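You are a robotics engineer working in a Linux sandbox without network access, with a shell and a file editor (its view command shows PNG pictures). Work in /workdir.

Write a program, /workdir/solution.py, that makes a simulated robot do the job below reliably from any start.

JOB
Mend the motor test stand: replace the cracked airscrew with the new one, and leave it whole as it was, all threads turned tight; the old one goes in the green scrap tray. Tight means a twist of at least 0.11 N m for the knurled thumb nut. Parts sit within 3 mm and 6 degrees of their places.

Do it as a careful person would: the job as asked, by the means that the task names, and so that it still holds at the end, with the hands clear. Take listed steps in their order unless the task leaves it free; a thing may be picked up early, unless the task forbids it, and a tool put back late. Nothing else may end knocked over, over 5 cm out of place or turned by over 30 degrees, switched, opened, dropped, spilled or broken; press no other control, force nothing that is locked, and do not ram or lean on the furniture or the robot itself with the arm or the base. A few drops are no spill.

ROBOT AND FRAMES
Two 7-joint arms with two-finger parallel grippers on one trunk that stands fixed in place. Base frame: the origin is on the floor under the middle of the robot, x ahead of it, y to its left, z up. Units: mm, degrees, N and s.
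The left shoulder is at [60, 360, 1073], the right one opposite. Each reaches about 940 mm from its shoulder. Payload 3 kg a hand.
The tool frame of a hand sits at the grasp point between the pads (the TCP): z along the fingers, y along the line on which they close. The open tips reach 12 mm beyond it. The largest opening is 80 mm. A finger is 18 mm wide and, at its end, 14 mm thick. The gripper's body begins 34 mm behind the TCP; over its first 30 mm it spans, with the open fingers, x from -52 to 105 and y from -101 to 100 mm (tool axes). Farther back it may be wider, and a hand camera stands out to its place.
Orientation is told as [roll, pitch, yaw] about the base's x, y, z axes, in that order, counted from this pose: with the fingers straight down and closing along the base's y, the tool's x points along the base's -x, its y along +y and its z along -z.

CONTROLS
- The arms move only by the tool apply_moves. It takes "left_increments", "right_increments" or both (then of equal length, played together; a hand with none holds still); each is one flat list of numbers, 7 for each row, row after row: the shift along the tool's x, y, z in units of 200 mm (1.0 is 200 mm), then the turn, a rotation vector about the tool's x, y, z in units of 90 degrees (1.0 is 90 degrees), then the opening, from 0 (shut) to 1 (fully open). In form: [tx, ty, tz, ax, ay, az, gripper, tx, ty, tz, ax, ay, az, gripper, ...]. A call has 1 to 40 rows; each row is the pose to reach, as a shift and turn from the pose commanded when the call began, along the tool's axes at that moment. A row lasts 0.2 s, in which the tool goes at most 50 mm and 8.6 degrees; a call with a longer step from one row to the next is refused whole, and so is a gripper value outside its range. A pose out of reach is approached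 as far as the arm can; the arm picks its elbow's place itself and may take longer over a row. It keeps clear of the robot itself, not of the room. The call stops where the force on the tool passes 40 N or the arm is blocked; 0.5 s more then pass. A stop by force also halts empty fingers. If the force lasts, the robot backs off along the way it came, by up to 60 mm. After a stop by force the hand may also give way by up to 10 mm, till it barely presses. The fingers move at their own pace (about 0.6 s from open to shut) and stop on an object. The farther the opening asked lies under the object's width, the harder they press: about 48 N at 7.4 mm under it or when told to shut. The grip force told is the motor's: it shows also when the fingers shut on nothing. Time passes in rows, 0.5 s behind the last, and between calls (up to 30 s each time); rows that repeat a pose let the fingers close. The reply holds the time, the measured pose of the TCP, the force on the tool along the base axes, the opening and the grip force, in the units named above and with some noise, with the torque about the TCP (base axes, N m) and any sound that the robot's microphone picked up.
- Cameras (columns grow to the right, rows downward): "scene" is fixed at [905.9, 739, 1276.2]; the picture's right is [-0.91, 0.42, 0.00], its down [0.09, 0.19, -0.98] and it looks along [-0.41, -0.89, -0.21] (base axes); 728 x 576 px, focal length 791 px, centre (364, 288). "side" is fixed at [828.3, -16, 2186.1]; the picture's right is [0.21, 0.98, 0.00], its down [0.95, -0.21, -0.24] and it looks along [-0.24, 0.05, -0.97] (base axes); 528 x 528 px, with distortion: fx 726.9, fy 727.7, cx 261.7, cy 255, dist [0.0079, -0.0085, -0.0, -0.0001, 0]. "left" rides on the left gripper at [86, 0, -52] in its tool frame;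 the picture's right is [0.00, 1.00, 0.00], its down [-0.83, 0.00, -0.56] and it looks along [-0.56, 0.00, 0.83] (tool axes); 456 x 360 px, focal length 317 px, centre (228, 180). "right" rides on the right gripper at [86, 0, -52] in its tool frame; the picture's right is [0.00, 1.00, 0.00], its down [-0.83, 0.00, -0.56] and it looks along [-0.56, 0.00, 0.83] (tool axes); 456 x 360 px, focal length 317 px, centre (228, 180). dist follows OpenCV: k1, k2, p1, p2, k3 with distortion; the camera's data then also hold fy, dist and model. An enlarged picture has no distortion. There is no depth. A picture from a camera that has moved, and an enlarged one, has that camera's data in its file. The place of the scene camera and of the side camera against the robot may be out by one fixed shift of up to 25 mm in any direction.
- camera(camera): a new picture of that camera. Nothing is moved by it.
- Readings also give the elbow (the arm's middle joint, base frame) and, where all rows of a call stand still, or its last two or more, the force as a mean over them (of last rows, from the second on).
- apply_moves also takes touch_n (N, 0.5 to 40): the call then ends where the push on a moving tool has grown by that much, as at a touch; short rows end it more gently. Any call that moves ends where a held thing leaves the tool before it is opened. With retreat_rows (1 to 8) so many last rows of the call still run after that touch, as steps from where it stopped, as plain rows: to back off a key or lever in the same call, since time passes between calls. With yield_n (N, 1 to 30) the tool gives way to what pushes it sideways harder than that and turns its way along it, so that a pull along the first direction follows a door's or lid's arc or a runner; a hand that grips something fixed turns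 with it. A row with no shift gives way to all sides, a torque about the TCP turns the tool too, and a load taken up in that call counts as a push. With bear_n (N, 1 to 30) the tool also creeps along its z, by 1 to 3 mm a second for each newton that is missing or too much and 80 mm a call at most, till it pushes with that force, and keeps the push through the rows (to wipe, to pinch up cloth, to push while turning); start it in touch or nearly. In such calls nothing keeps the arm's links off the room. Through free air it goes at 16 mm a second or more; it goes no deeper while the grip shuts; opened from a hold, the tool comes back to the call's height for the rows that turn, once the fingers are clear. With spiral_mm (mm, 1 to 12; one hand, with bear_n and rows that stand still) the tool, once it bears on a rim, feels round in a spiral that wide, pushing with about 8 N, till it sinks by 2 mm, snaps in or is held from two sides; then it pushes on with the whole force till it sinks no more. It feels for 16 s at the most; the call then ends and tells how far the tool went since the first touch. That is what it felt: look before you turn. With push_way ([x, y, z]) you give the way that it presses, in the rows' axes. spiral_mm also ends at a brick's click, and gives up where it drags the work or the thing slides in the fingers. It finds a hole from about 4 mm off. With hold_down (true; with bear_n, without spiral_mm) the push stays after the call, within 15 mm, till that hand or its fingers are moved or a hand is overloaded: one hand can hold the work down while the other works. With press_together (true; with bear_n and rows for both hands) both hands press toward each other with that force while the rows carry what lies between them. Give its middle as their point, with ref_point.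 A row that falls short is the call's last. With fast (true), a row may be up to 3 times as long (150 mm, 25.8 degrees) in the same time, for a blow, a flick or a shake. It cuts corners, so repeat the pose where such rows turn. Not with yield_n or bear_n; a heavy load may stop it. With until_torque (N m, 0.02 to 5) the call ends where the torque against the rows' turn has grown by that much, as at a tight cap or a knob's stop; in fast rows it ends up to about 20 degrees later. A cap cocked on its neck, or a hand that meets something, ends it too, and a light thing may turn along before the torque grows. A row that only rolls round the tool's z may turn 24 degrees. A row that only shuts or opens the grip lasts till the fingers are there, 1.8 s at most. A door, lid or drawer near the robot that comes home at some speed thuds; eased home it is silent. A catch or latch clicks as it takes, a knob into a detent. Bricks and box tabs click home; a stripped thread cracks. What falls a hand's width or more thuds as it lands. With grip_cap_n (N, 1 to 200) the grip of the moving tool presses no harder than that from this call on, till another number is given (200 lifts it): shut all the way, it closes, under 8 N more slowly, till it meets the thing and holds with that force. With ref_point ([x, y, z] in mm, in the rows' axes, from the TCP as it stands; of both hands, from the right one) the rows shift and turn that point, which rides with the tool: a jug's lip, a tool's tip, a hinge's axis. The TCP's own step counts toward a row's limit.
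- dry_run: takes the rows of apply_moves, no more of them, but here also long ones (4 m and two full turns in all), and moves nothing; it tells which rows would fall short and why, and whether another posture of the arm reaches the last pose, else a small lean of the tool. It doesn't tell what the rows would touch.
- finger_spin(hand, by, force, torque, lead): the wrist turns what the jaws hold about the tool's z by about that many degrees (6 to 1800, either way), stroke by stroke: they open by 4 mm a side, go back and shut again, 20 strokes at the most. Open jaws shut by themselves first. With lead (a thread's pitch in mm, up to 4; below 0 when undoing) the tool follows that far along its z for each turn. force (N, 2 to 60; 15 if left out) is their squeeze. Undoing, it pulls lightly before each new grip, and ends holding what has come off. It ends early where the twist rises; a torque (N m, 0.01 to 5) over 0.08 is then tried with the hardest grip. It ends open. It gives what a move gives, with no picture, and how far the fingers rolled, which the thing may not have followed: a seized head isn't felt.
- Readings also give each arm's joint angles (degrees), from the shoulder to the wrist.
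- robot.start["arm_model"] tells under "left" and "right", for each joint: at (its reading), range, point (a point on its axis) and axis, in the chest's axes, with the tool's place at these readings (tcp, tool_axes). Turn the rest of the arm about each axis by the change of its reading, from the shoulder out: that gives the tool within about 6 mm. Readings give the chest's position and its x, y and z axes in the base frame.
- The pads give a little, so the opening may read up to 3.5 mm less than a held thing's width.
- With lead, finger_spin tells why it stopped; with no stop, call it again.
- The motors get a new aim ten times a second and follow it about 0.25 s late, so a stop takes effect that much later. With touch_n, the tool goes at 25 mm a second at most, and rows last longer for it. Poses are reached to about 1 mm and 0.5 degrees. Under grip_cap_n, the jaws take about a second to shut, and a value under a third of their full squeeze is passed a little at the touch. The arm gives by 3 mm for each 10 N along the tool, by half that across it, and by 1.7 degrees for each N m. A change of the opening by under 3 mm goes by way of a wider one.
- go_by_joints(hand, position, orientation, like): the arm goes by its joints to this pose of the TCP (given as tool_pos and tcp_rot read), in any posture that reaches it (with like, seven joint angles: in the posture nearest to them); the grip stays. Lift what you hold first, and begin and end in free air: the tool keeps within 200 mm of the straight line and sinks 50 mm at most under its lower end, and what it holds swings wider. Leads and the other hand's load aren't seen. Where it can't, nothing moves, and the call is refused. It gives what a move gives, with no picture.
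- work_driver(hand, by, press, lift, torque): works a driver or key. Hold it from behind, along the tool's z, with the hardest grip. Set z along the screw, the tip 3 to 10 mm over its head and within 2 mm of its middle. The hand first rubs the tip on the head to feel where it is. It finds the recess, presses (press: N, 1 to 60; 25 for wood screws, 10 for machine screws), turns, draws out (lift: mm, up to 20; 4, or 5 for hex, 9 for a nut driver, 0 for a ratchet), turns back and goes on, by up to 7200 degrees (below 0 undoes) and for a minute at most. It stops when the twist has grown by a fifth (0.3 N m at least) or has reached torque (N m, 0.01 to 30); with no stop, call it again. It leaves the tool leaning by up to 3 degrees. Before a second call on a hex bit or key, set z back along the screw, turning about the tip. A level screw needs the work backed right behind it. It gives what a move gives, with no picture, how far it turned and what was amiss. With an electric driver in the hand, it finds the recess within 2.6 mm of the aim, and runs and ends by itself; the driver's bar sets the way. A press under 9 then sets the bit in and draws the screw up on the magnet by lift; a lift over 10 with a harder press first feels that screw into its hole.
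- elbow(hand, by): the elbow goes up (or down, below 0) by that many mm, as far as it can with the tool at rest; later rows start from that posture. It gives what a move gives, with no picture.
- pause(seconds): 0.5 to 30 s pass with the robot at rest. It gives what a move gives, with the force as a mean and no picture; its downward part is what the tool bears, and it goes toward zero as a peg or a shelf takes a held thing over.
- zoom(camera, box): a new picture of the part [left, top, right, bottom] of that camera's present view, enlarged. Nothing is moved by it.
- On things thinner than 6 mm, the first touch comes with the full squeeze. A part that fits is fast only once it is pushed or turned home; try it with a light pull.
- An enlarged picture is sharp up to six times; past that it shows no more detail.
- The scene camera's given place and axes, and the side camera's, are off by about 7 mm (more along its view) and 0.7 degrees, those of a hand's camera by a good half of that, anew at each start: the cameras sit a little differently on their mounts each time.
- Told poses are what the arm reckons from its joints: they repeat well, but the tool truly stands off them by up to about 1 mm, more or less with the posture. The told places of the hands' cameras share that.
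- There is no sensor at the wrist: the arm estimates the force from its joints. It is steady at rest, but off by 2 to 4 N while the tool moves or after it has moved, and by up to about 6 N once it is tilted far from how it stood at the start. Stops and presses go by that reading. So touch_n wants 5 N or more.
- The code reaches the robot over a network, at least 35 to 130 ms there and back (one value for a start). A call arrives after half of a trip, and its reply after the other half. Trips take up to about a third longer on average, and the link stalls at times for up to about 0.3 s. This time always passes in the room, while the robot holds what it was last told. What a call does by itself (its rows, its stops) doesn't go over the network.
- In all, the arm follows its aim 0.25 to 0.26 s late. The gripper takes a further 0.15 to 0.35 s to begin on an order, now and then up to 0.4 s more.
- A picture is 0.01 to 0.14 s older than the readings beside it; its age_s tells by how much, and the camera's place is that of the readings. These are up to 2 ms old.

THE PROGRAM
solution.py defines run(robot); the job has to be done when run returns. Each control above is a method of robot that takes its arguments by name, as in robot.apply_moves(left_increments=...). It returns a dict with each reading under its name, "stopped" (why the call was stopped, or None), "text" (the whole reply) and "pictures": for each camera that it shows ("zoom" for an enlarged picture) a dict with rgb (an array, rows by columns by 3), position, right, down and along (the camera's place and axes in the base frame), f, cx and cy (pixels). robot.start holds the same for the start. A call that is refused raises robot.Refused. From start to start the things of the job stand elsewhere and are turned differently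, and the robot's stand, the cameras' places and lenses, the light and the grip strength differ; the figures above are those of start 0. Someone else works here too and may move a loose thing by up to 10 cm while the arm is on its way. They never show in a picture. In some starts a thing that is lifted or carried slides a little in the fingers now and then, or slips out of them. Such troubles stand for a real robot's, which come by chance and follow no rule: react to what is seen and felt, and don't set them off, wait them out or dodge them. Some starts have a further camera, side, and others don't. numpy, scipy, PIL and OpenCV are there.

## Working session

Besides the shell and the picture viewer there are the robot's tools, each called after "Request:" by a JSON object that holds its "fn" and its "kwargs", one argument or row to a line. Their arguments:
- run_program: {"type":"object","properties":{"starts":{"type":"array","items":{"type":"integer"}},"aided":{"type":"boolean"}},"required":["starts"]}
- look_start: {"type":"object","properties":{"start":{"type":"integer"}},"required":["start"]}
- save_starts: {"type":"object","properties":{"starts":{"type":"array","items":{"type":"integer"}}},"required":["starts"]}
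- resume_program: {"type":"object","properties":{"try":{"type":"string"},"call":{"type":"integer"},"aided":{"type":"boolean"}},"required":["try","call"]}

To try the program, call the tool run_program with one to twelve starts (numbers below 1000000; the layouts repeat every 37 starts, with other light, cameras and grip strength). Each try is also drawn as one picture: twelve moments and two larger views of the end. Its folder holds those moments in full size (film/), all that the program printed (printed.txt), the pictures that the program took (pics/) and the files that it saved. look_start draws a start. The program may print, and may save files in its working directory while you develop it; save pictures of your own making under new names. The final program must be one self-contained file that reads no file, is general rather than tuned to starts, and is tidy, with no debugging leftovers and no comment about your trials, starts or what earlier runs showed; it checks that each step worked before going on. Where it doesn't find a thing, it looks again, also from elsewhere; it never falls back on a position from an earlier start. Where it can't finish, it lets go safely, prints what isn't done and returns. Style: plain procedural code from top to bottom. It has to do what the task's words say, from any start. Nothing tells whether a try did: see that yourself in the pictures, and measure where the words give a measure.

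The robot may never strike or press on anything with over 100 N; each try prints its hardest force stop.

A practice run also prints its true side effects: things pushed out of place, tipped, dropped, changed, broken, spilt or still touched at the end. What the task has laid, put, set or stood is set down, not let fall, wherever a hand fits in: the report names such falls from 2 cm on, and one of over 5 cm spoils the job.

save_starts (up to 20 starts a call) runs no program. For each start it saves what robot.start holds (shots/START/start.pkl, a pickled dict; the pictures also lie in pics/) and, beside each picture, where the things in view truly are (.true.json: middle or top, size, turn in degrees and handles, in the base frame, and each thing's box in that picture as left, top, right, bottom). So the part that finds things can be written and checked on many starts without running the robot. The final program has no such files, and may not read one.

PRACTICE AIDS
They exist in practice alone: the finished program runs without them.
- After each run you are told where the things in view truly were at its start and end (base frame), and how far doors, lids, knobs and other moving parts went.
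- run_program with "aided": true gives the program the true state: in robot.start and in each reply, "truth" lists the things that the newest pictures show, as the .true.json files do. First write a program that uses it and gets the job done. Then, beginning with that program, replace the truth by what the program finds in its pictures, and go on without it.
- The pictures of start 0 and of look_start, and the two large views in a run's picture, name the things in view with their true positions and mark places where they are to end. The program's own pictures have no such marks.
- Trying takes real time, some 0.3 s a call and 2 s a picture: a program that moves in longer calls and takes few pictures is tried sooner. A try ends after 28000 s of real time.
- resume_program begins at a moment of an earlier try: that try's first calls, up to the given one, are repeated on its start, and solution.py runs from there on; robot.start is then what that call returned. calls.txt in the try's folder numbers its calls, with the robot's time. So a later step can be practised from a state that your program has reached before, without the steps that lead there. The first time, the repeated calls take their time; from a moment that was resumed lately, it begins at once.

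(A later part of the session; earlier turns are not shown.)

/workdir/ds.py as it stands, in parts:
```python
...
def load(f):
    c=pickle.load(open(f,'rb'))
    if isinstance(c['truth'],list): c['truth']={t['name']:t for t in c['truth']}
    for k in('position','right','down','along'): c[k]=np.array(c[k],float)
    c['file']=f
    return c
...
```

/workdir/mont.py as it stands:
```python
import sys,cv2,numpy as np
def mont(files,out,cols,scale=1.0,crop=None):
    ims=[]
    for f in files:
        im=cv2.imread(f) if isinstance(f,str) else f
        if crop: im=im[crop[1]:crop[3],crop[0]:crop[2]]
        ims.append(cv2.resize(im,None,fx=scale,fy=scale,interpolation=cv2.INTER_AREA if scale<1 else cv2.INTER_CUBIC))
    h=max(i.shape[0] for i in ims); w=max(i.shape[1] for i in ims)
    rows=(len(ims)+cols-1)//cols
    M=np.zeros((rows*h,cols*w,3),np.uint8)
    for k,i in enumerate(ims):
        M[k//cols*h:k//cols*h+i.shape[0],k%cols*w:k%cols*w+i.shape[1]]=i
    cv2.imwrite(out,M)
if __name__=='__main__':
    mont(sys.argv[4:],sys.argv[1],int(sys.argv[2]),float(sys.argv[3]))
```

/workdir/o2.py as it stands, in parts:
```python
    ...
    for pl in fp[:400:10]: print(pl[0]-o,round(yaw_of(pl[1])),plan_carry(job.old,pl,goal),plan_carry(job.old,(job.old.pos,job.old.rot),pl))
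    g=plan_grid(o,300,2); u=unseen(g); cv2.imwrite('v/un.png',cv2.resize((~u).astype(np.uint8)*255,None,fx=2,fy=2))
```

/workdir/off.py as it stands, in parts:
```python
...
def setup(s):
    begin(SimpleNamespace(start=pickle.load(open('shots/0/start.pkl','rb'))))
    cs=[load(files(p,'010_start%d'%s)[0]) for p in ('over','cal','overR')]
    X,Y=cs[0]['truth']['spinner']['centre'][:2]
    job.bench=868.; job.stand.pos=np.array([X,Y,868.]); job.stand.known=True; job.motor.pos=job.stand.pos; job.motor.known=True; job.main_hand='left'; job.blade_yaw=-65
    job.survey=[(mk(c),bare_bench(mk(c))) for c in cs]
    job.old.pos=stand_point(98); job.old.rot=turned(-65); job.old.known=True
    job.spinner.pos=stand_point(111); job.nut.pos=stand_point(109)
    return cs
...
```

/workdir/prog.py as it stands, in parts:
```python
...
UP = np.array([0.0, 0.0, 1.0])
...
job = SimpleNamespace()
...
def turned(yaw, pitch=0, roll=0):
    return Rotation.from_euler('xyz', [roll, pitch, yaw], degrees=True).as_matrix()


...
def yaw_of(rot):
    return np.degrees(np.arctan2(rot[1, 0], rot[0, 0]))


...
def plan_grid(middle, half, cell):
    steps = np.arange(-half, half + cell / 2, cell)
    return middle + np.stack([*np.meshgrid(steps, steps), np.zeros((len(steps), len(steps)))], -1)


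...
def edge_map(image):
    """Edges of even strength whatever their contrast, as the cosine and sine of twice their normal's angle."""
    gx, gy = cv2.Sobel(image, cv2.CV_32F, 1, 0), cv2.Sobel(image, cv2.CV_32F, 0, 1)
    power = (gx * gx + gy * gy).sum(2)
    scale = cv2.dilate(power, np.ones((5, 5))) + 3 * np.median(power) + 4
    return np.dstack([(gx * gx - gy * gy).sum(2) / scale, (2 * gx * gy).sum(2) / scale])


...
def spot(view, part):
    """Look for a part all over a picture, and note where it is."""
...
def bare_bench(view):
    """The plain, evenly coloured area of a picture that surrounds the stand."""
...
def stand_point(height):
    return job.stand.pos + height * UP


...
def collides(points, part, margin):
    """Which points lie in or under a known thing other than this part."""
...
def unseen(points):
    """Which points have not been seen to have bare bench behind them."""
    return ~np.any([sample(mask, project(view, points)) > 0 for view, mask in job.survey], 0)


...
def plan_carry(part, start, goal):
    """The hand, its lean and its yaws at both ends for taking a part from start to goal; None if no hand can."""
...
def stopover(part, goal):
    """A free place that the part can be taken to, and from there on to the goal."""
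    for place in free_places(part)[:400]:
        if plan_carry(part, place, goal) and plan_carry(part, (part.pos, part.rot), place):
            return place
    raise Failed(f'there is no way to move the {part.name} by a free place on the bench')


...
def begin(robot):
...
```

```bash
cd /workdir && awk '/scrap_old/{p=1} p' runs/012_start7/log.txt | grep -v "fit_part.*0\.[123].)$" | cut -c1-250 | head -60
```

```text
>> scrap_old_airscrew
>> fetch cracked airscrew ([ 709.3 -144.4  871.2],R(5.0,1.00))
>> pick cracked airscrew {'cost': 3.13, 'hand': 'left', 'pitch': 14.0, 'pick_yaw': -65.69, 'put_yaw': -175.01}
     l 301.8 [690.0, 244.7, 1018.6] [0.1, 0.2, -94.9] F [-1.1, 0.5, -0.3] o 34.4 g 0.0   
     l 303.7 [708.7, 105.0, 1030.7] [-0.3, 14.2, -65.9] F [-0.2, 1.7, 1.2] o 34.4 g 0.0   
   view 17 left
  < fit_part view17 cracked airscrew [710.  105.1 965.2] R(114.3,1.00) 6 10 -> ([709.6 105.9 965.8],R(114.4,1.00),0.54)
  < confirm view17 cracked airscrew -> True @[709.7 105.6 965.2] R(114.4,1.00)
     l 305.8 [708.7, 105.4, 1030.8] [-0.3, 14.1, -66.0] F [-0.3, 1.3, 1.5] o 36.5 g 0.0   
     l 307.1 [710.2, 105.0, 1009.7] [0.4, 13.9, -65.8] F [-0.1, 0.9, 1.0] o 36.5 g 0.0   
     l 309.1 [709.8, 105.5, 979.8] [-0.3, 14.1, -65.5] F [-0.3, 0.8, 2.4] o 36.5 g 0.1 {'touch_n': 10}  
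     l 311.3 [709.8, 105.5, 979.8] [-0.3, 14.1, -65.5] F [-0.1, 0.7, 2.3] o 18.1 g 35.9 {'grip_cap_n': 40}  
     l 313.4 [710.5, 105.7, 1006.0] [-0.3, 14.1, -65.5] F [-0.1, 0.5, 0.0] o 18.1 g 35.2 {'grip_cap_n': 40}  [([710.0, 105.0, 998.0], -65.0, 0)]
  < pick -> True @[709.7 105.6 965.2] R(114.4,1.00)
  < fetch -> {'cost': 3.13, 'hand': 'left', 'pitch': 14.0, 'pick_yaw': -65.69, 'put_yaw': -175.01} @[709.7 105.6 965.2] R(114.4,1.00)
     l 314.4 [709.8, 105.7, 1018.9] [0.4, 13.9, -65.8] F [1.2, 1.1, 1.1] o 18.1 g 36.1   [([710.0, 105.0, 1011.0], -66.0, 1)]
     l 318.3 [685.7, -147.5, 1050.4] [-0.1, 14.0, -174.9] F [-0.3, 2.4, 0.7] o 18.1 g 35.0   [([686.0, -148.0, 1042.0], -171.0, 0)]
   view 18 left
  < spot view18 scrap tray -> False @[ 709.3 -144.4  867.2] R(5.0,1.00)
>> set_down left [630.  185.1 867.2] -75.00
     l 325.2 [629.4, 184.5, 1018.0] [0.0, 14.0, -75.1] F [-0.4, 0.7, 0.5] o 18.1 g 35.5   [([630.0, 184.0, 1009.0], -72.0, 0)]
     l 327.1 [630.3, 185.1, 917.8] [0.1, 14.0, -74.7] F [0.6, 0.2, 0.4] o 18.1 g 35.5   [([631.0, 185.0, 909.0], -71.0, 0)]
   view 19 left
  < held_airscrew left -> ([-0.1  0.2  0.3],2.71)
     l 328.3 [630.1, 184.9, 912.3] [-0.2, 13.8, -77.9] F [-0.7, 0.4, 1.6] o 18.1 g 35.6   [([630.0, 184.0, 904.0], -74.0, 0)]
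     l 330.4 [630.1, 185.0, 891.8] [-0.2, 13.8, -77.9] F [-0.3, 1.5, 1.2] o 18.1 g 35.7 {'touch_n': 6}  [([630.0, 184.0, 883.0], -74.0, 0)]
     l 332.5 [630.1, 184.9, 882.0] [0.1, 14.2, -77.8] F [-0.9, 0.7, 1.0] o 18.1 g 35.2 {'touch_n': 5} ["stopped in row 8 (left hand): the force on the tool changed by as much as was asked; the commanded pose now lies on the row's line"] [([630.0, 184
     l 334.5 [629.5, 185.3, 882.1] [0.1, 14.2, -77.8] F [-0.9, 0.4, 0.5] o 34.0 g 0.1   
     l 336.1 [629.9, 185.3, 931.8] [0.2, 14.1, -77.3] F [0.3, 1.3, 1.0] o 34.0 g 0.0   
  < set_down -> True
  < scrap_old_airscrew -> False
>> scrap_old_airscrew
     l 337.9 [630.2, 184.7, 1018.5] [-0.1, 13.7, -78.0] F [0.7, 0.9, 1.1] o 34.0 g 0.0   
     l 341.0 [429.2, 429.9, 1088.9] [0.1, -0.2, 0.3] F [1.2, -0.5, 0.7] o 34.0 g 0.0   
     r 343.8 [610.0, -144.2, 1087.4] [-0.1, 0.1, 0.0] F [0.2, 1.7, -0.8] o 44.0 g 0.0   
   view 20 right
  < fit_part view20 scrap tray [ 706.6 -146.3  867.2] R(5.2,1.00) 10 0 -> ([ 708.9 -145.2  867.2],R(4.9,1.00),0.52)
  < spot view20 scrap tray -> True @[ 708.9 -145.2  867.2] R(4.9,1.00)
>> fetch cracked airscrew ([ 708.9 -145.2  871.2],R(4.9,1.00))
>> pick cracked airscrew {'cost': 3.49, 'hand': 'left', 'pitch': 14.0, 'pick_yaw': -77.71, 'put_yaw': -175.12}
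     r 346.8 [430.1, -430.7, 1087.3] [0.0, 0.0, 0.0] F [0.2, 2.5, -1.1] o 44.0 g 0.0   
     l 350.0 [629.7, 184.7, 1017.5] [-0.2, 14.1, -78.0] F [-0.1, 0.6, 0.3] o 34.0 g 0.2   
     l 351.6 [629.6, 185.0, 932.1] [-0.2, 14.1, -77.9] F [-0.2, 1.7, 1.1] o 34.0 g 0.2   
   view 21 left
  < fit_part view21 cracked airscrew [630.1 184.9 867.2] R(-77.7,1.00) 6 10 -> ([629.3 186.4 867.8],R(-74.9,1.00),0.50)
  < confirm view21 cracked airscrew -> True @[629.3 186.1 867.2] R(-74.9,1.00)
     l 353.8 [629.9, 185.3, 932.3] [-0.2, 14.1, -77.4] F [-0.5, 1.2, 1.6] o 36.0 g 0.1   
     l 355.0 [629.6, 185.8, 912.1] [0.4, 13.9, -74.9] F [-0.7, -0.6, 3.2] o 36.0 g 0.1   
     l 357.2 [629.5, 185.8, 882.3] [-0.3, 14.0, -75.0] F [0.7, 0.5, 1.9] o 36.0 g 0.1 {'touch_n': 10}  
     l 359.5 [629.5, 185.7, 882.1] [-0.3, 14.0, -75.0] F [0.5, 0.5, 1.8] o 18.1 g 33.1 {'grip_cap_n': 40}  
     l 361.5 [629.4, 186.1, 908.2] [0.1, 14.3, -74.9] F [0.6, 0.3, -0.1] o 18.1 g 32.7 {'grip_cap_n': 40}  [([630.0, 185.0, 900.0], -74.0, 0)]
  < pick -> True @[629.3 186.1 867.2] R(-74.9,1.00)
  < fetch -> {'cost': 3.49, 'hand': 'left', 'pitch': 14.0, 'pick_yaw': -77.71, 'put_yaw': -175.12} @[629.3 186.1 867.2] R(-74.9,1.00)
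     l 363.5 [628.7, 186.9, 1018.6] [-0.1, 13.7, -75.0] F [-0.1, 2.1, -0.9] o 12.2 g 0.1  ['heard: thud'] [([628.0, 186.0, 875.0], -71.0, 1)]
     l 366.3 [633.0, 160.7, 1019.8] [0.0, 13.9, -82.9] F [-0.2, 1.1, 0.6] o 0.0 g 41.9   
>> scrap_old_airscrew
>> fetch cracked airscrew ([ 708.9 -145.2  871.2],R(4.9,1.00))
     l 369.5 [534.7, 160.9, 1087.9] [-0.2, 0.1, 0.2] F [1.5, 0.2, -0.1] o 0.0 g 41.4   
   view 22 left
  < fit_part view22 cracked airscrew [710.  105.1 970.2] R(114.3,1.00) 6 25 -> ([714.9 103.3 969.4],R(113.6,1.00),0.06)
```

```bash
cd /workdir && cat > vw.py <<'E'
import sys,pickle,numpy as np,cv2
from mont import mont
def V(run,n): return pickle.load(open('runs/%s/view%03d.pkl'%(run,n),'rb'))
if __name__=='__main__':
    ims=[]
    for a in sys.argv[1:]:
        run,ns=a.split(':')
        for n in ns.split(','):
            im=V(run,int(n))['rgb'].copy(); cv2.putText(im,run[4:]+':'+n,(4,14),0,0.5,(255,255,0),1); ims.append(im)
    cols=min(3,len(ims))
    while len(ims)%cols: ims.append(0*ims[0])
    out=np.vstack([np.hstack(ims[i:i+cols]) for i in range(0,len(ims),cols)])
    cv2.imwrite('v/m.png',out[...,::-1])
E
python3 vw.py 012_start1:18,24,26 012_start7:18,22 012_start18:18; awk '/scrap_old/{p=1} p' runs/012_start18/log.txt | grep  "^>>\|  < [^fc]" | cut -c1-200 | head -70; tail -12 runs/012_start18/log.txt | cut -c1-250
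```

```text
>> scrap_old_airscrew
>> fetch cracked airscrew ([ 748.5 -119.8  871.2],R(165.5,1.00))
  < stopover cracked airscrew ([ 748.5 -119.8  871.2],R(165.5,1.00)) -> ([700.  204.3 867.2],R(165.0,1.00)) @[760.  104.3 965.2] R(115.2,1.00)
>> pick cracked airscrew {'cost': 0.22, 'hand': 'left', 'pitch': 0.0, 'pick_yaw': -64.77, 'put_yaw': -15.0}
  < pick -> True @[759.3 105.  965.2] R(115.3,1.00)
>> set_down left [700.  204.3 867.2] -15.00
  < held_airscrew left -> ([ 0.3 -0.3  0.4],-0.21)
  < set_down -> True
>> pick cracked airscrew {'cost': 3.6, 'hand': 'left', 'pitch': 19.0, 'pick_yaw': -194.79, 'put_yaw': -194.45}
  < pick -> True @[701.3 203.8 867.2] R(-14.9,1.00)
  < spot view20 scrap tray -> False @[ 748.5 -119.8  867.2] R(165.5,1.00)
>> set_down left [680.  194.3 867.2] 75.00
  < held_airscrew left -> ([0.3 0.9 0.3],-0.09)
  < set_down -> True
  < scrap_old_airscrew -> False
>> scrap_old_airscrew
  < spot view22 scrap tray -> True @[ 748.9 -120.4  867.2] R(165.7,1.00)
>> fetch cracked airscrew ([ 748.9 -120.4  871.2],R(165.7,1.00))
>> pick cracked airscrew {'cost': 3.79, 'hand': 'left', 'pitch': 19.0, 'pick_yaw': 75.09, 'put_yaw': -194.35}
  < pick -> True @[680.4 194.8 867.2] R(74.8,1.00)
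  < spot view24 scrap tray -> False @[ 748.9 -120.4  867.2] R(165.7,1.00)
>> set_down left [680.  194.3 867.2] 75.00
  < held_airscrew left -> ([-0.  -0.4  0.4],-0.26)
  < set_down -> True
  < scrap_old_airscrew -> False
>> scrap_old_airscrew
  < spot view26 scrap tray -> True @[ 752.5 -121.3  867.2] R(165.8,1.00)
>> fetch cracked airscrew ([ 752.5 -121.3  871.2],R(165.8,1.00))
>> pick cracked airscrew {'cost': 3.79, 'hand': 'left', 'pitch': 19.0, 'pick_yaw': 75.26, 'put_yaw': -194.19}
  < pick -> True @[680.4 193.8 867.2] R(74.8,1.00)
  < spot view28 scrap tray -> False @[ 752.5 -121.3  867.2] R(165.8,1.00)
>> set_down left [680.  194.3 867.2] 75.00
  < held_airscrew left -> ([0.2 0.4 0.2],0.35)
  < set_down -> True
  < scrap_old_airscrew -> False
>> scrap_old_airscrew
  < spot view30 scrap tray -> True @[ 752.7 -121.1  867.2] R(165.8,1.00)
>> fetch cracked airscrew ([ 752.7 -121.1  871.2],R(165.8,1.00))
>> pick cracked airscrew {'cost': 3.98, 'hand': 'left', 'pitch': 24.0, 'pick_yaw': 74.65, 'put_yaw': -194.19}
  < pick -> True @[680.1 194.6 867.2] R(74.8,1.00)
>> set_down left [680.  194.3 867.2] 75.00
  < held_airscrew left -> ([0.2 0.4 0.6],-0.26)
  < set_down -> True
     l 553.0 [680.6, 194.5, 918.7] [0.1, 23.9, 74.8] F [1.2, -1.1, -0.2] o 18.0 g 38.2   [([681.0, 196.0, 909.0], -106.0, 0)]
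   view 32 left
  < held_airscrew left -> ([0.2 0.4 0.6],-0.26)
     l 554.2 [679.2, 194.1, 913.9] [-0.4, 24.1, 75.1] F [2.6, -0.7, 0.2] o 18.0 g 39.3   [([679.0, 195.0, 904.0], -105.0, 0)]
     l 556.2 [680.0, 194.1, 892.5] [0.2, 23.9, 75.3] F [2.3, -0.7, 2.2] o 18.0 g 39.5 {'touch_n': 6}  [([680.0, 196.0, 883.0], -105.0, 0)]
     l 558.2 [680.4, 194.2, 882.8] [0.2, 23.9, 75.3] F [2.8, -1.8, 1.6] o 18.0 g 38.6 {'touch_n': 5} ["stopped in row 7 (left hand): the force on the tool changed by as much as was asked; the commanded pose now lies on the row's line"] [([681.0, 196.
     l 559.9 [680.4, 194.2, 882.8] [0.2, 23.9, 75.3] F [2.9, -1.8, 1.3] o 34.0 g 0.2   
     l 561.5 [680.2, 194.7, 932.4] [-0.3, 24.1, 75.7] F [1.5, -1.2, 2.3] o 34.0 g 0.1   
  < set_down -> True
     l 563.3 [680.6, 194.6, 1017.2] [0.2, 23.9, 75.4] F [1.2, -1.1, 1.4] o 34.0 g 0.1   
     l 566.4 [431.2, 431.9, 1088.1] [-0.2, -0.1, -0.5] F [1.5, 1.1, 1.3] o 34.0 g 0.0   
END [760.  104.3 867.2] 115.23076905195528 {'left': array([ 83.,  -3., -47.]), 'right': array([ 89.1,  -2.9, -48.8])}
```

View /workdir/v/m.png

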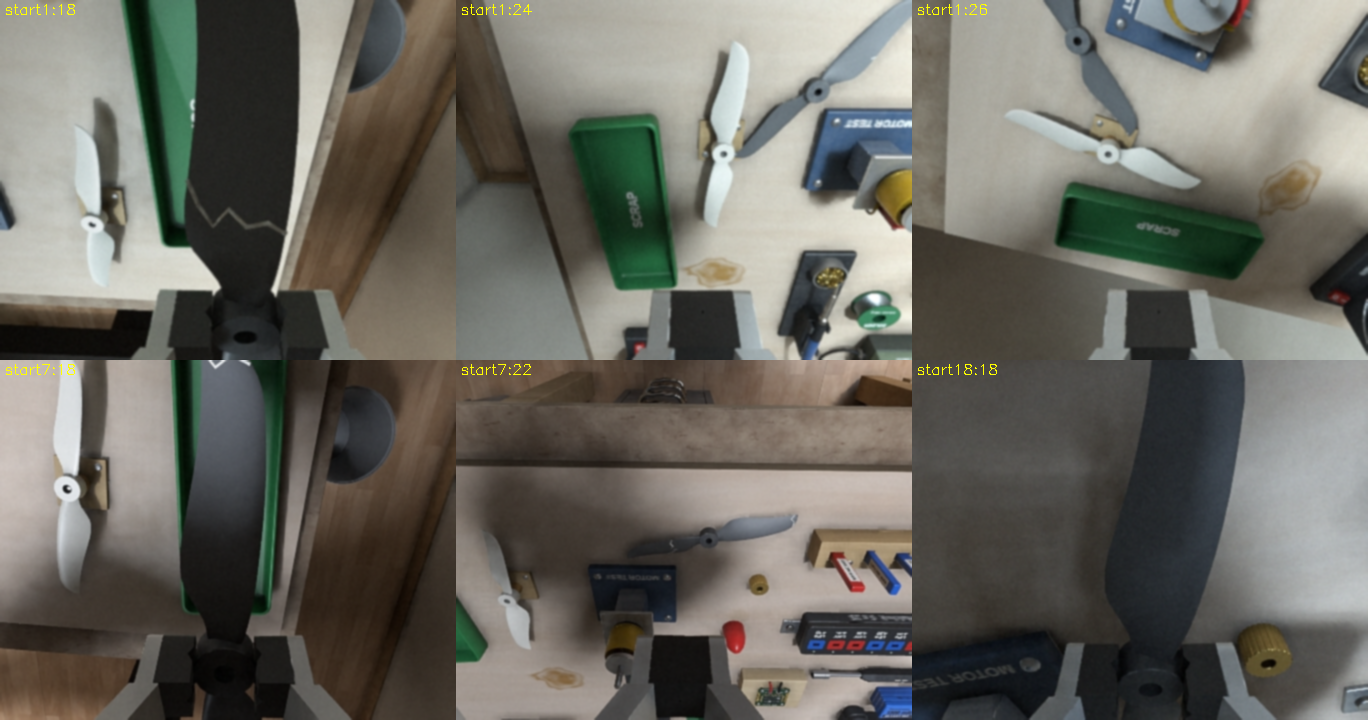

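```bash
cd /workdir && grep -n "does not\|745" runs/012_start18/log.txt | tail -5 | cut -c1-200; sed -n '/pitch.: 24/,$p' runs/012_start18/log.txt | sed -n 12,20p | cut -c1-250
cat > off2.py <<'E'
import pickle,time,numpy as np,cv2
import prog as P
from prog import *
from vw import V
np.set_printoptions(suppress=True,precision=1,linewidth=200)
def mk(run,n):
    d=V(run,n); v=SimpleNamespace(**d); v.rgb=d['rgb'].astype(np.float32); v.edges=edge_map(v.rgb); return v
def setup(run,ns=(4,5,6,8,10,14)):
    begin(SimpleNamespace(start=pickle.load(open('shots/0/start.pkl','rb'))))
    vs=[mk(run,n) for n in ns]
    job.bench=vs[-1].bench; job.stand.pos=job.motor.pos=vs[-1].stand; job.stand.known=job.motor.known=True; job.main_hand='left'; job.blade_yaw=-65
    job.survey=[(v,bare_bench(v)) for v in vs]
    job.old.pos=stand_point(98); job.old.rot=turned(-65); job.old.known=True
    job.spinner.pos=stand_point(111); job.nut.pos=stand_point(109)
    spot(vs[-1],job.new); spot(vs[-1],job.tray)
    return vs
if __name__=='__main__':
    ims=[]
    for s in (0,1,7,8,15,18):
        setup('012_start%d'%s); o=job.stand.pos
        g=plan_grid(o,300,1.5); im=np.dstack([(~unseen(g)).astype(np.uint8)*255]*3); im[collides(g,None,0)]=(0,0,255); ims.append(im)
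    cv2.imwrite('v/un.png',np.vstack([np.hstack(ims[:3]),np.hstack(ims[3:])]))
E
python3 off2.py
```

```text
46:  < fit_part view14 scrap tray [ 745.7 -119.3  867.2] R(166.0,1.00) 10 0 -> ([ 748.5 -119.8  867.2],R(165.5,1.00),0.47)
     l 522.1 [679.9, 194.6, 908.4] [-0.3, 24.3, 74.6] F [1.6, 1.0, 2.4] o 18.0 g 39.3 {'grip_cap_n': 40}  [([680.0, 196.0, 899.0], -106.0, 0)]
  < pick -> True @[680.1 194.6 867.2] R(74.8,1.00)
  < fetch -> {'cost': 3.98, 'hand': 'left', 'pitch': 24.0, 'pick_yaw': 74.65, 'put_yaw': -194.19} @[680.1 194.6 867.2] R(74.8,1.00)
     l 524.1 [679.8, 194.5, 1018.1] [0.2, 23.7, 74.8] F [1.4, 0.4, 1.8] o 18.0 g 38.8   [([680.0, 196.0, 1009.0], -106.0, 0)]
     l 527.3 [699.5, 86.7, 1028.2] [0.1, 23.8, -11.2] F [0.8, -1.0, 3.0] o 18.0 g 38.9   [([701.0, 87.0, 1019.0], 168.0, 0)]
     l 528.2 [699.3, 86.5, 1028.2] [0.1, 23.5, -12.0] F [0.5, -0.8, 1.8] o 18.0 g 38.8   [([700.0, 87.0, 1019.0], 168.0, 1)]
     l 529.0 [698.4, 84.4, 1028.3] [-0.1, 23.6, -13.8] F [0.9, -0.7, 0.5] o 18.0 g 39.0   [([699.0, 85.0, 1019.0], 166.0, 1)]
     l 529.8 [697.4, 82.4, 1028.3] [-0.2, 23.5, -15.2] F [1.6, -0.8, 1.0] o 18.0 g 38.9   [([699.0, 83.0, 1019.0], 164.0, 1)]
     l 530.7 [697.2, 81.7, 1028.4] [-0.1, 23.5, -16.7] F [1.2, -0.9, 1.4] o 18.0 g 38.9   [([698.0, 82.0, 1019.0], 163.0, 1)]
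```

View /workdir/v/un.png

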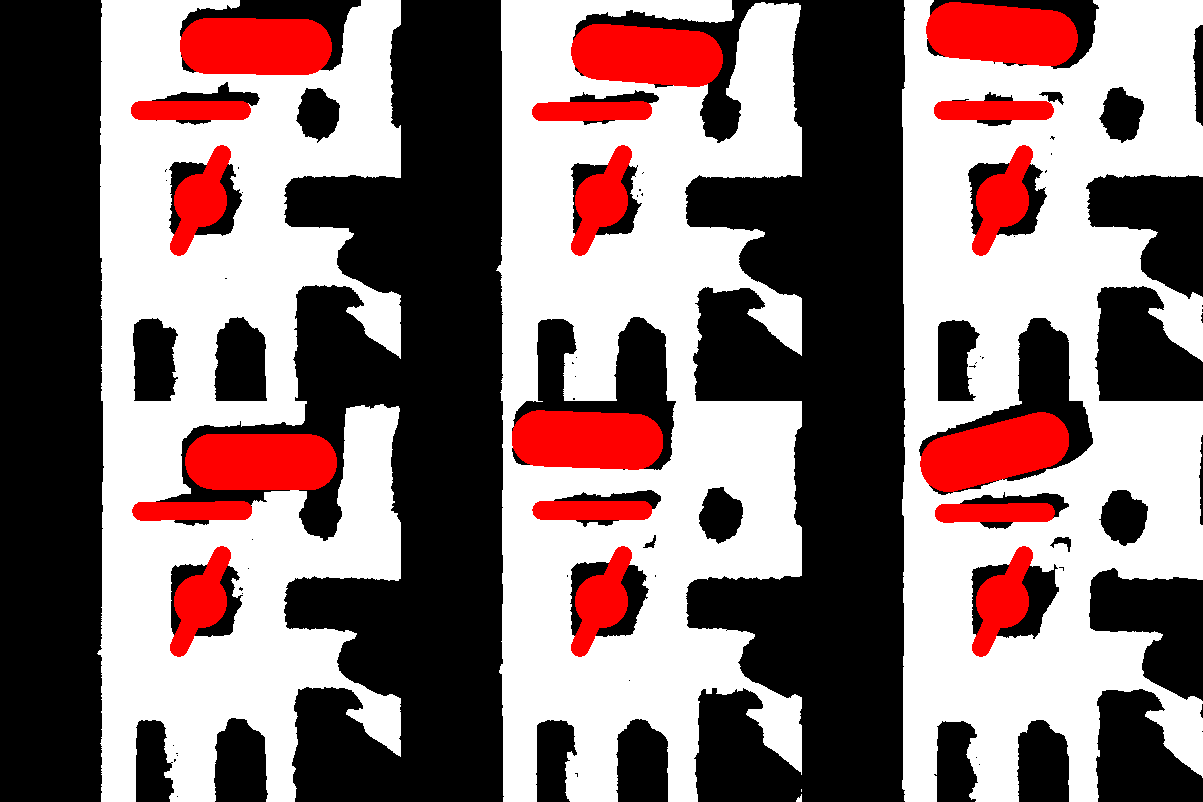

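```bash
cd /workdir && cat > o3.py <<'E'
from off2 import *
import json,glob,sys
def truth(s):
    T={}
    for f in glob.glob('shots/%d/pics/*.true.json'%s):
        d=json.load(open(f)); d=d if isinstance(d,list) else d.get('things',d)
        for t in d: T[t['name']]=t
    return T
setup('012_start8'); o8=job.stand.pos.copy(); U=P.unseen
for s in range(37):
    T=truth(s)
    o=np.array(T['spinner']['centre'][:2]+[867.6]); P.unseen=lambda p:U(p-o+o8)
    job.stand.pos=job.motor.pos=o; job.old.pos=stand_point(98); job.old.rot=turned(-65)
    job.new.pos=o+[-10,-135,19]; job.new.rot=np.eye(3); job.new.known=True
    if 'green scrap tray' not in T: print(s,'none'); continue
    t=T['green scrap tray']
    job.tray.pos=np.array(t['top'][:2]+[867.6]); job.tray.rot=turned(t['yaw']+90); job.tray.known=True
    job.spinner.known=job.nut.known=True; job.spinner.pos=o+[60,120,0]; job.nut.pos=o+[-10,140,0]
    out=[s,o[:2],(job.tray.pos-o)[:2],round(yaw_of(job.tray.rot))]
    f=lambda pl:'%s p%d %d>%d c%.1f'%(pl.hand[0],pl.pitch,pl.pick_yaw,pl.put_yaw,pl.cost)
    t=time.time(); relay=False
    for part,goal in ((job.old,(job.tray.pos+4*UP,job.tray.rot)),(job.new,(stand_point(98),turned(-65)))):
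        pl=plan_carry(part,(part.pos,part.rot),goal)
        if not pl:
            relay=True
            try: so=stopover(part,goal)
            except Failed: out.append('FAILED'); part.pos,part.rot=goal; continue
            out+=['[',f(plan_carry(part,(part.pos,part.rot),so)),(so[0]-o)[:2],round(yaw_of(so[1])),']']; pl=plan_carry(part,so,goal)
        out.append((f(pl) if pl else 'again')+' |'); part.pos,part.rot=goal
    if relay or len(sys.argv)>1: print(*out,round(time.time()-t,1))
E
python3 o3.py all
```

```text
0 [610. 155.] [  87. -233.] 0 l p0 -65>0 c2.5 | l p0 0>-65 c1.6 | 0.0
1 [710.  55.] [  73. -220.] -175 r p0 115>4 c3.0 | l p0 0>-65 c1.6 | 0.0
2 [710.  55.] [  32. -223.] 0 r p0 115>0 c3.0 | l p0 0>-65 c1.6 | 0.0
3 [610. 105.] [  20. -207.] 1 l p0 -65>1 c2.3 | l p0 0>-65 c1.6 | 0.0
4 [610.  55.] [  96. -224.] 9 r p0 115>9 c3.2 | l p0 0>-65 c1.6 | 0.0
5 [660.   5.] [ -18. -237.] -5 r p0 115>-5 c2.8 | l p0 0>-65 c1.6 | 0.0
6 [710. 205.] [  -5. -246.] -3 l p0 -65>-3 c2.4 | l p0 0>-65 c1.6 | 0.0
7 [710. 105.] [   0. -251.] 5 l p14 -65>-175 c3.0 | l p0 0>-65 c1.6 | 0.0
8 [760. 155.] [  86. -209.] 1 FAILED l p0 0>-65 c1.6 | 5.2
9 [710. 155.] [  20. -223.] -7 l p8 -65>-187 c2.9 | l p0 0>-65 c1.6 | 0.0
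10 [760. 155.] [  35. -241.] -1 [ l p0 -65>-105 c0.6 [-110.  -60.] 75 ] r p0 75>-1 c3.5 | l p0 0>-65 c1.6 | 6.8
11 [760. 105.] [  48. -216.] 3 [ l p0 -65>-135 c0.2 [-80. 130.] 45 ] r p24 225>183 c4.3 | [ l p8 -180>-75 c2.2 [-80.  80.] 105 ] l p0 -75>-65 c0.3 | 8.7
12 [610. 205.] [ -48. -221.] -177 l p0 -65>2 c1.9 | l p0 0>-65 c1.6 | 0.0
13 [610. 205.] [  75. -231.] -10 l p0 -65>-10 c2.6 | l p0 0>-65 c1.6 | 0.0
14 [710. 105.] [  19. -243.] 10 l p19 -65>-170 c3.4 | l p0 0>-65 c1.6 | 0.0
15 [760.  55.] [ -20. -242.] 2 [ l p0 -65>-90 c0.4 [-90.  80.] 90 ] r p0 90>2 c3.1 | [ l p14 -180>-75 c2.5 [-80.  80.] 105 ] l p0 -75>-65 c0.3 | 8.6
16 [660. 155.] [ -19. -231.] -1 l p0 -65>-1 c2.2 | l p0 0>-65 c1.6 | 0.0
17 [710.  55.] [  80. -221.] -4 r p0 115>176 c3.1 | l p0 0>-65 c1.6 | 0.0
18 [760. 105.] [ -11. -227.] -14 [ l p0 -65>-75 c0.3 [-80.  80.] 105 ] l p19 -75>-194 c3.6 | [ l p8 -180>-75 c2.2 [-80.  80.] 105 ] l p0 -75>-65 c0.3 | 8.1
19 [760.  55.] [  59. -226.] 7 [ l p0 -65>-90 c0.4 [-90.  80.] 90 ] r p0 90>7 c3.4 | [ l p14 -180>-75 c2.5 [-80.  80.] 105 ] l p0 -75>-65 c0.3 | 7.8
20 [660.   5.] [ -12. -224.] 2 r p0 115>2 c2.7 | l p0 0>-65 c1.6 | 0.0
21 [710.  55.] [ -48. -233.] 9 l p8 -65>-171 c2.5 | l p0 0>-65 c1.6 | 0.0
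22 [760. 105.] [  28. -229.] -8 [ l p0 -65>-135 c0.2 [-80. 130.] 45 ] r p24 225>172 c4.4 | [ l p8 -180>-75 c2.2 [-80.  80.] 105 ] l p0 -75>-65 c0.3 | 9.4
23 [660. 105.] [ -21. -229.] -166 l p0 -65>14 c2.2 | l p0 0>-65 c1.6 | 0.0
24 [710.  55.] [  76. -233.] -5 r p0 115>-5 c3.1 | l p0 0>-65 c1.6 | 0.0
25 [760. 105.] [  24. -222.] 1 [ l p0 -65>-135 c0.2 [-80. 130.] 45 ] r p24 225>181 c4.4 | [ l p8 -180>-75 c2.2 [-80.  80.] 105 ] l p0 -75>-65 c0.3 | 10.8
26 [660. 155.] [  79. -241.] -4 l p8 -65>-184 c3.1 | l p0 0>-65 c1.6 | 0.0
27 [660. 155.] [ -23. -229.] -15 l p0 -65>-15 c2.3 | l p0 0>-65 c1.6 | 0.0
28 [710.  55.] [  69. -226.] -11 r p0 115>169 c3.2 | l p0 0>-65 c1.6 | 0.0
29 [760.  55.] [  49. -218.] -9 [ l p0 -65>-90 c0.4 [-90.  80.] 90 ] r p0 90>-9 c3.3 | [ l p14 -180>-75 c2.5 [-80.  80.] 105 ] l p0 -75>-65 c0.3 | 8.5
30 [660.  55.] [  18. -230.] -12 r p0 115>-12 c3.0 | l p0 0>-65 c1.6 | 0.0
31 [710. 205.] [  42. -237.] 7 l p8 -65>-173 c3.0 | l p0 0>-65 c1.6 | 0.0
32 [710.   5.] [  90. -226.] -7 r p0 115>173 c3.2 | r p0 0>115 c2.1 | 0.0
33 [660. 105.] [  39. -236.] -7 r p0 115>-7 c2.9 | l p0 0>-65 c1.6 | 0.0
34 [710.   5.] [ -42. -226.] 167 r p0 115>-13 c2.7 | r p0 0>115 c2.1 | 0.0
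35 [660. 105.] [ -23. -251.] 4 l p0 -65>4 c2.2 | l p0 0>-65 c1.6 | 0.0
36 [760.  55.] [  20. -243.] 6 [ l p0 -65>-90 c0.4 [-90.  80.] 90 ] r p0 90>6 c3.4 | [ l p14 -180>-75 c2.5 [-80.  80.] 105 ] l p0 -75>-65 c0.3 | 10.0
```

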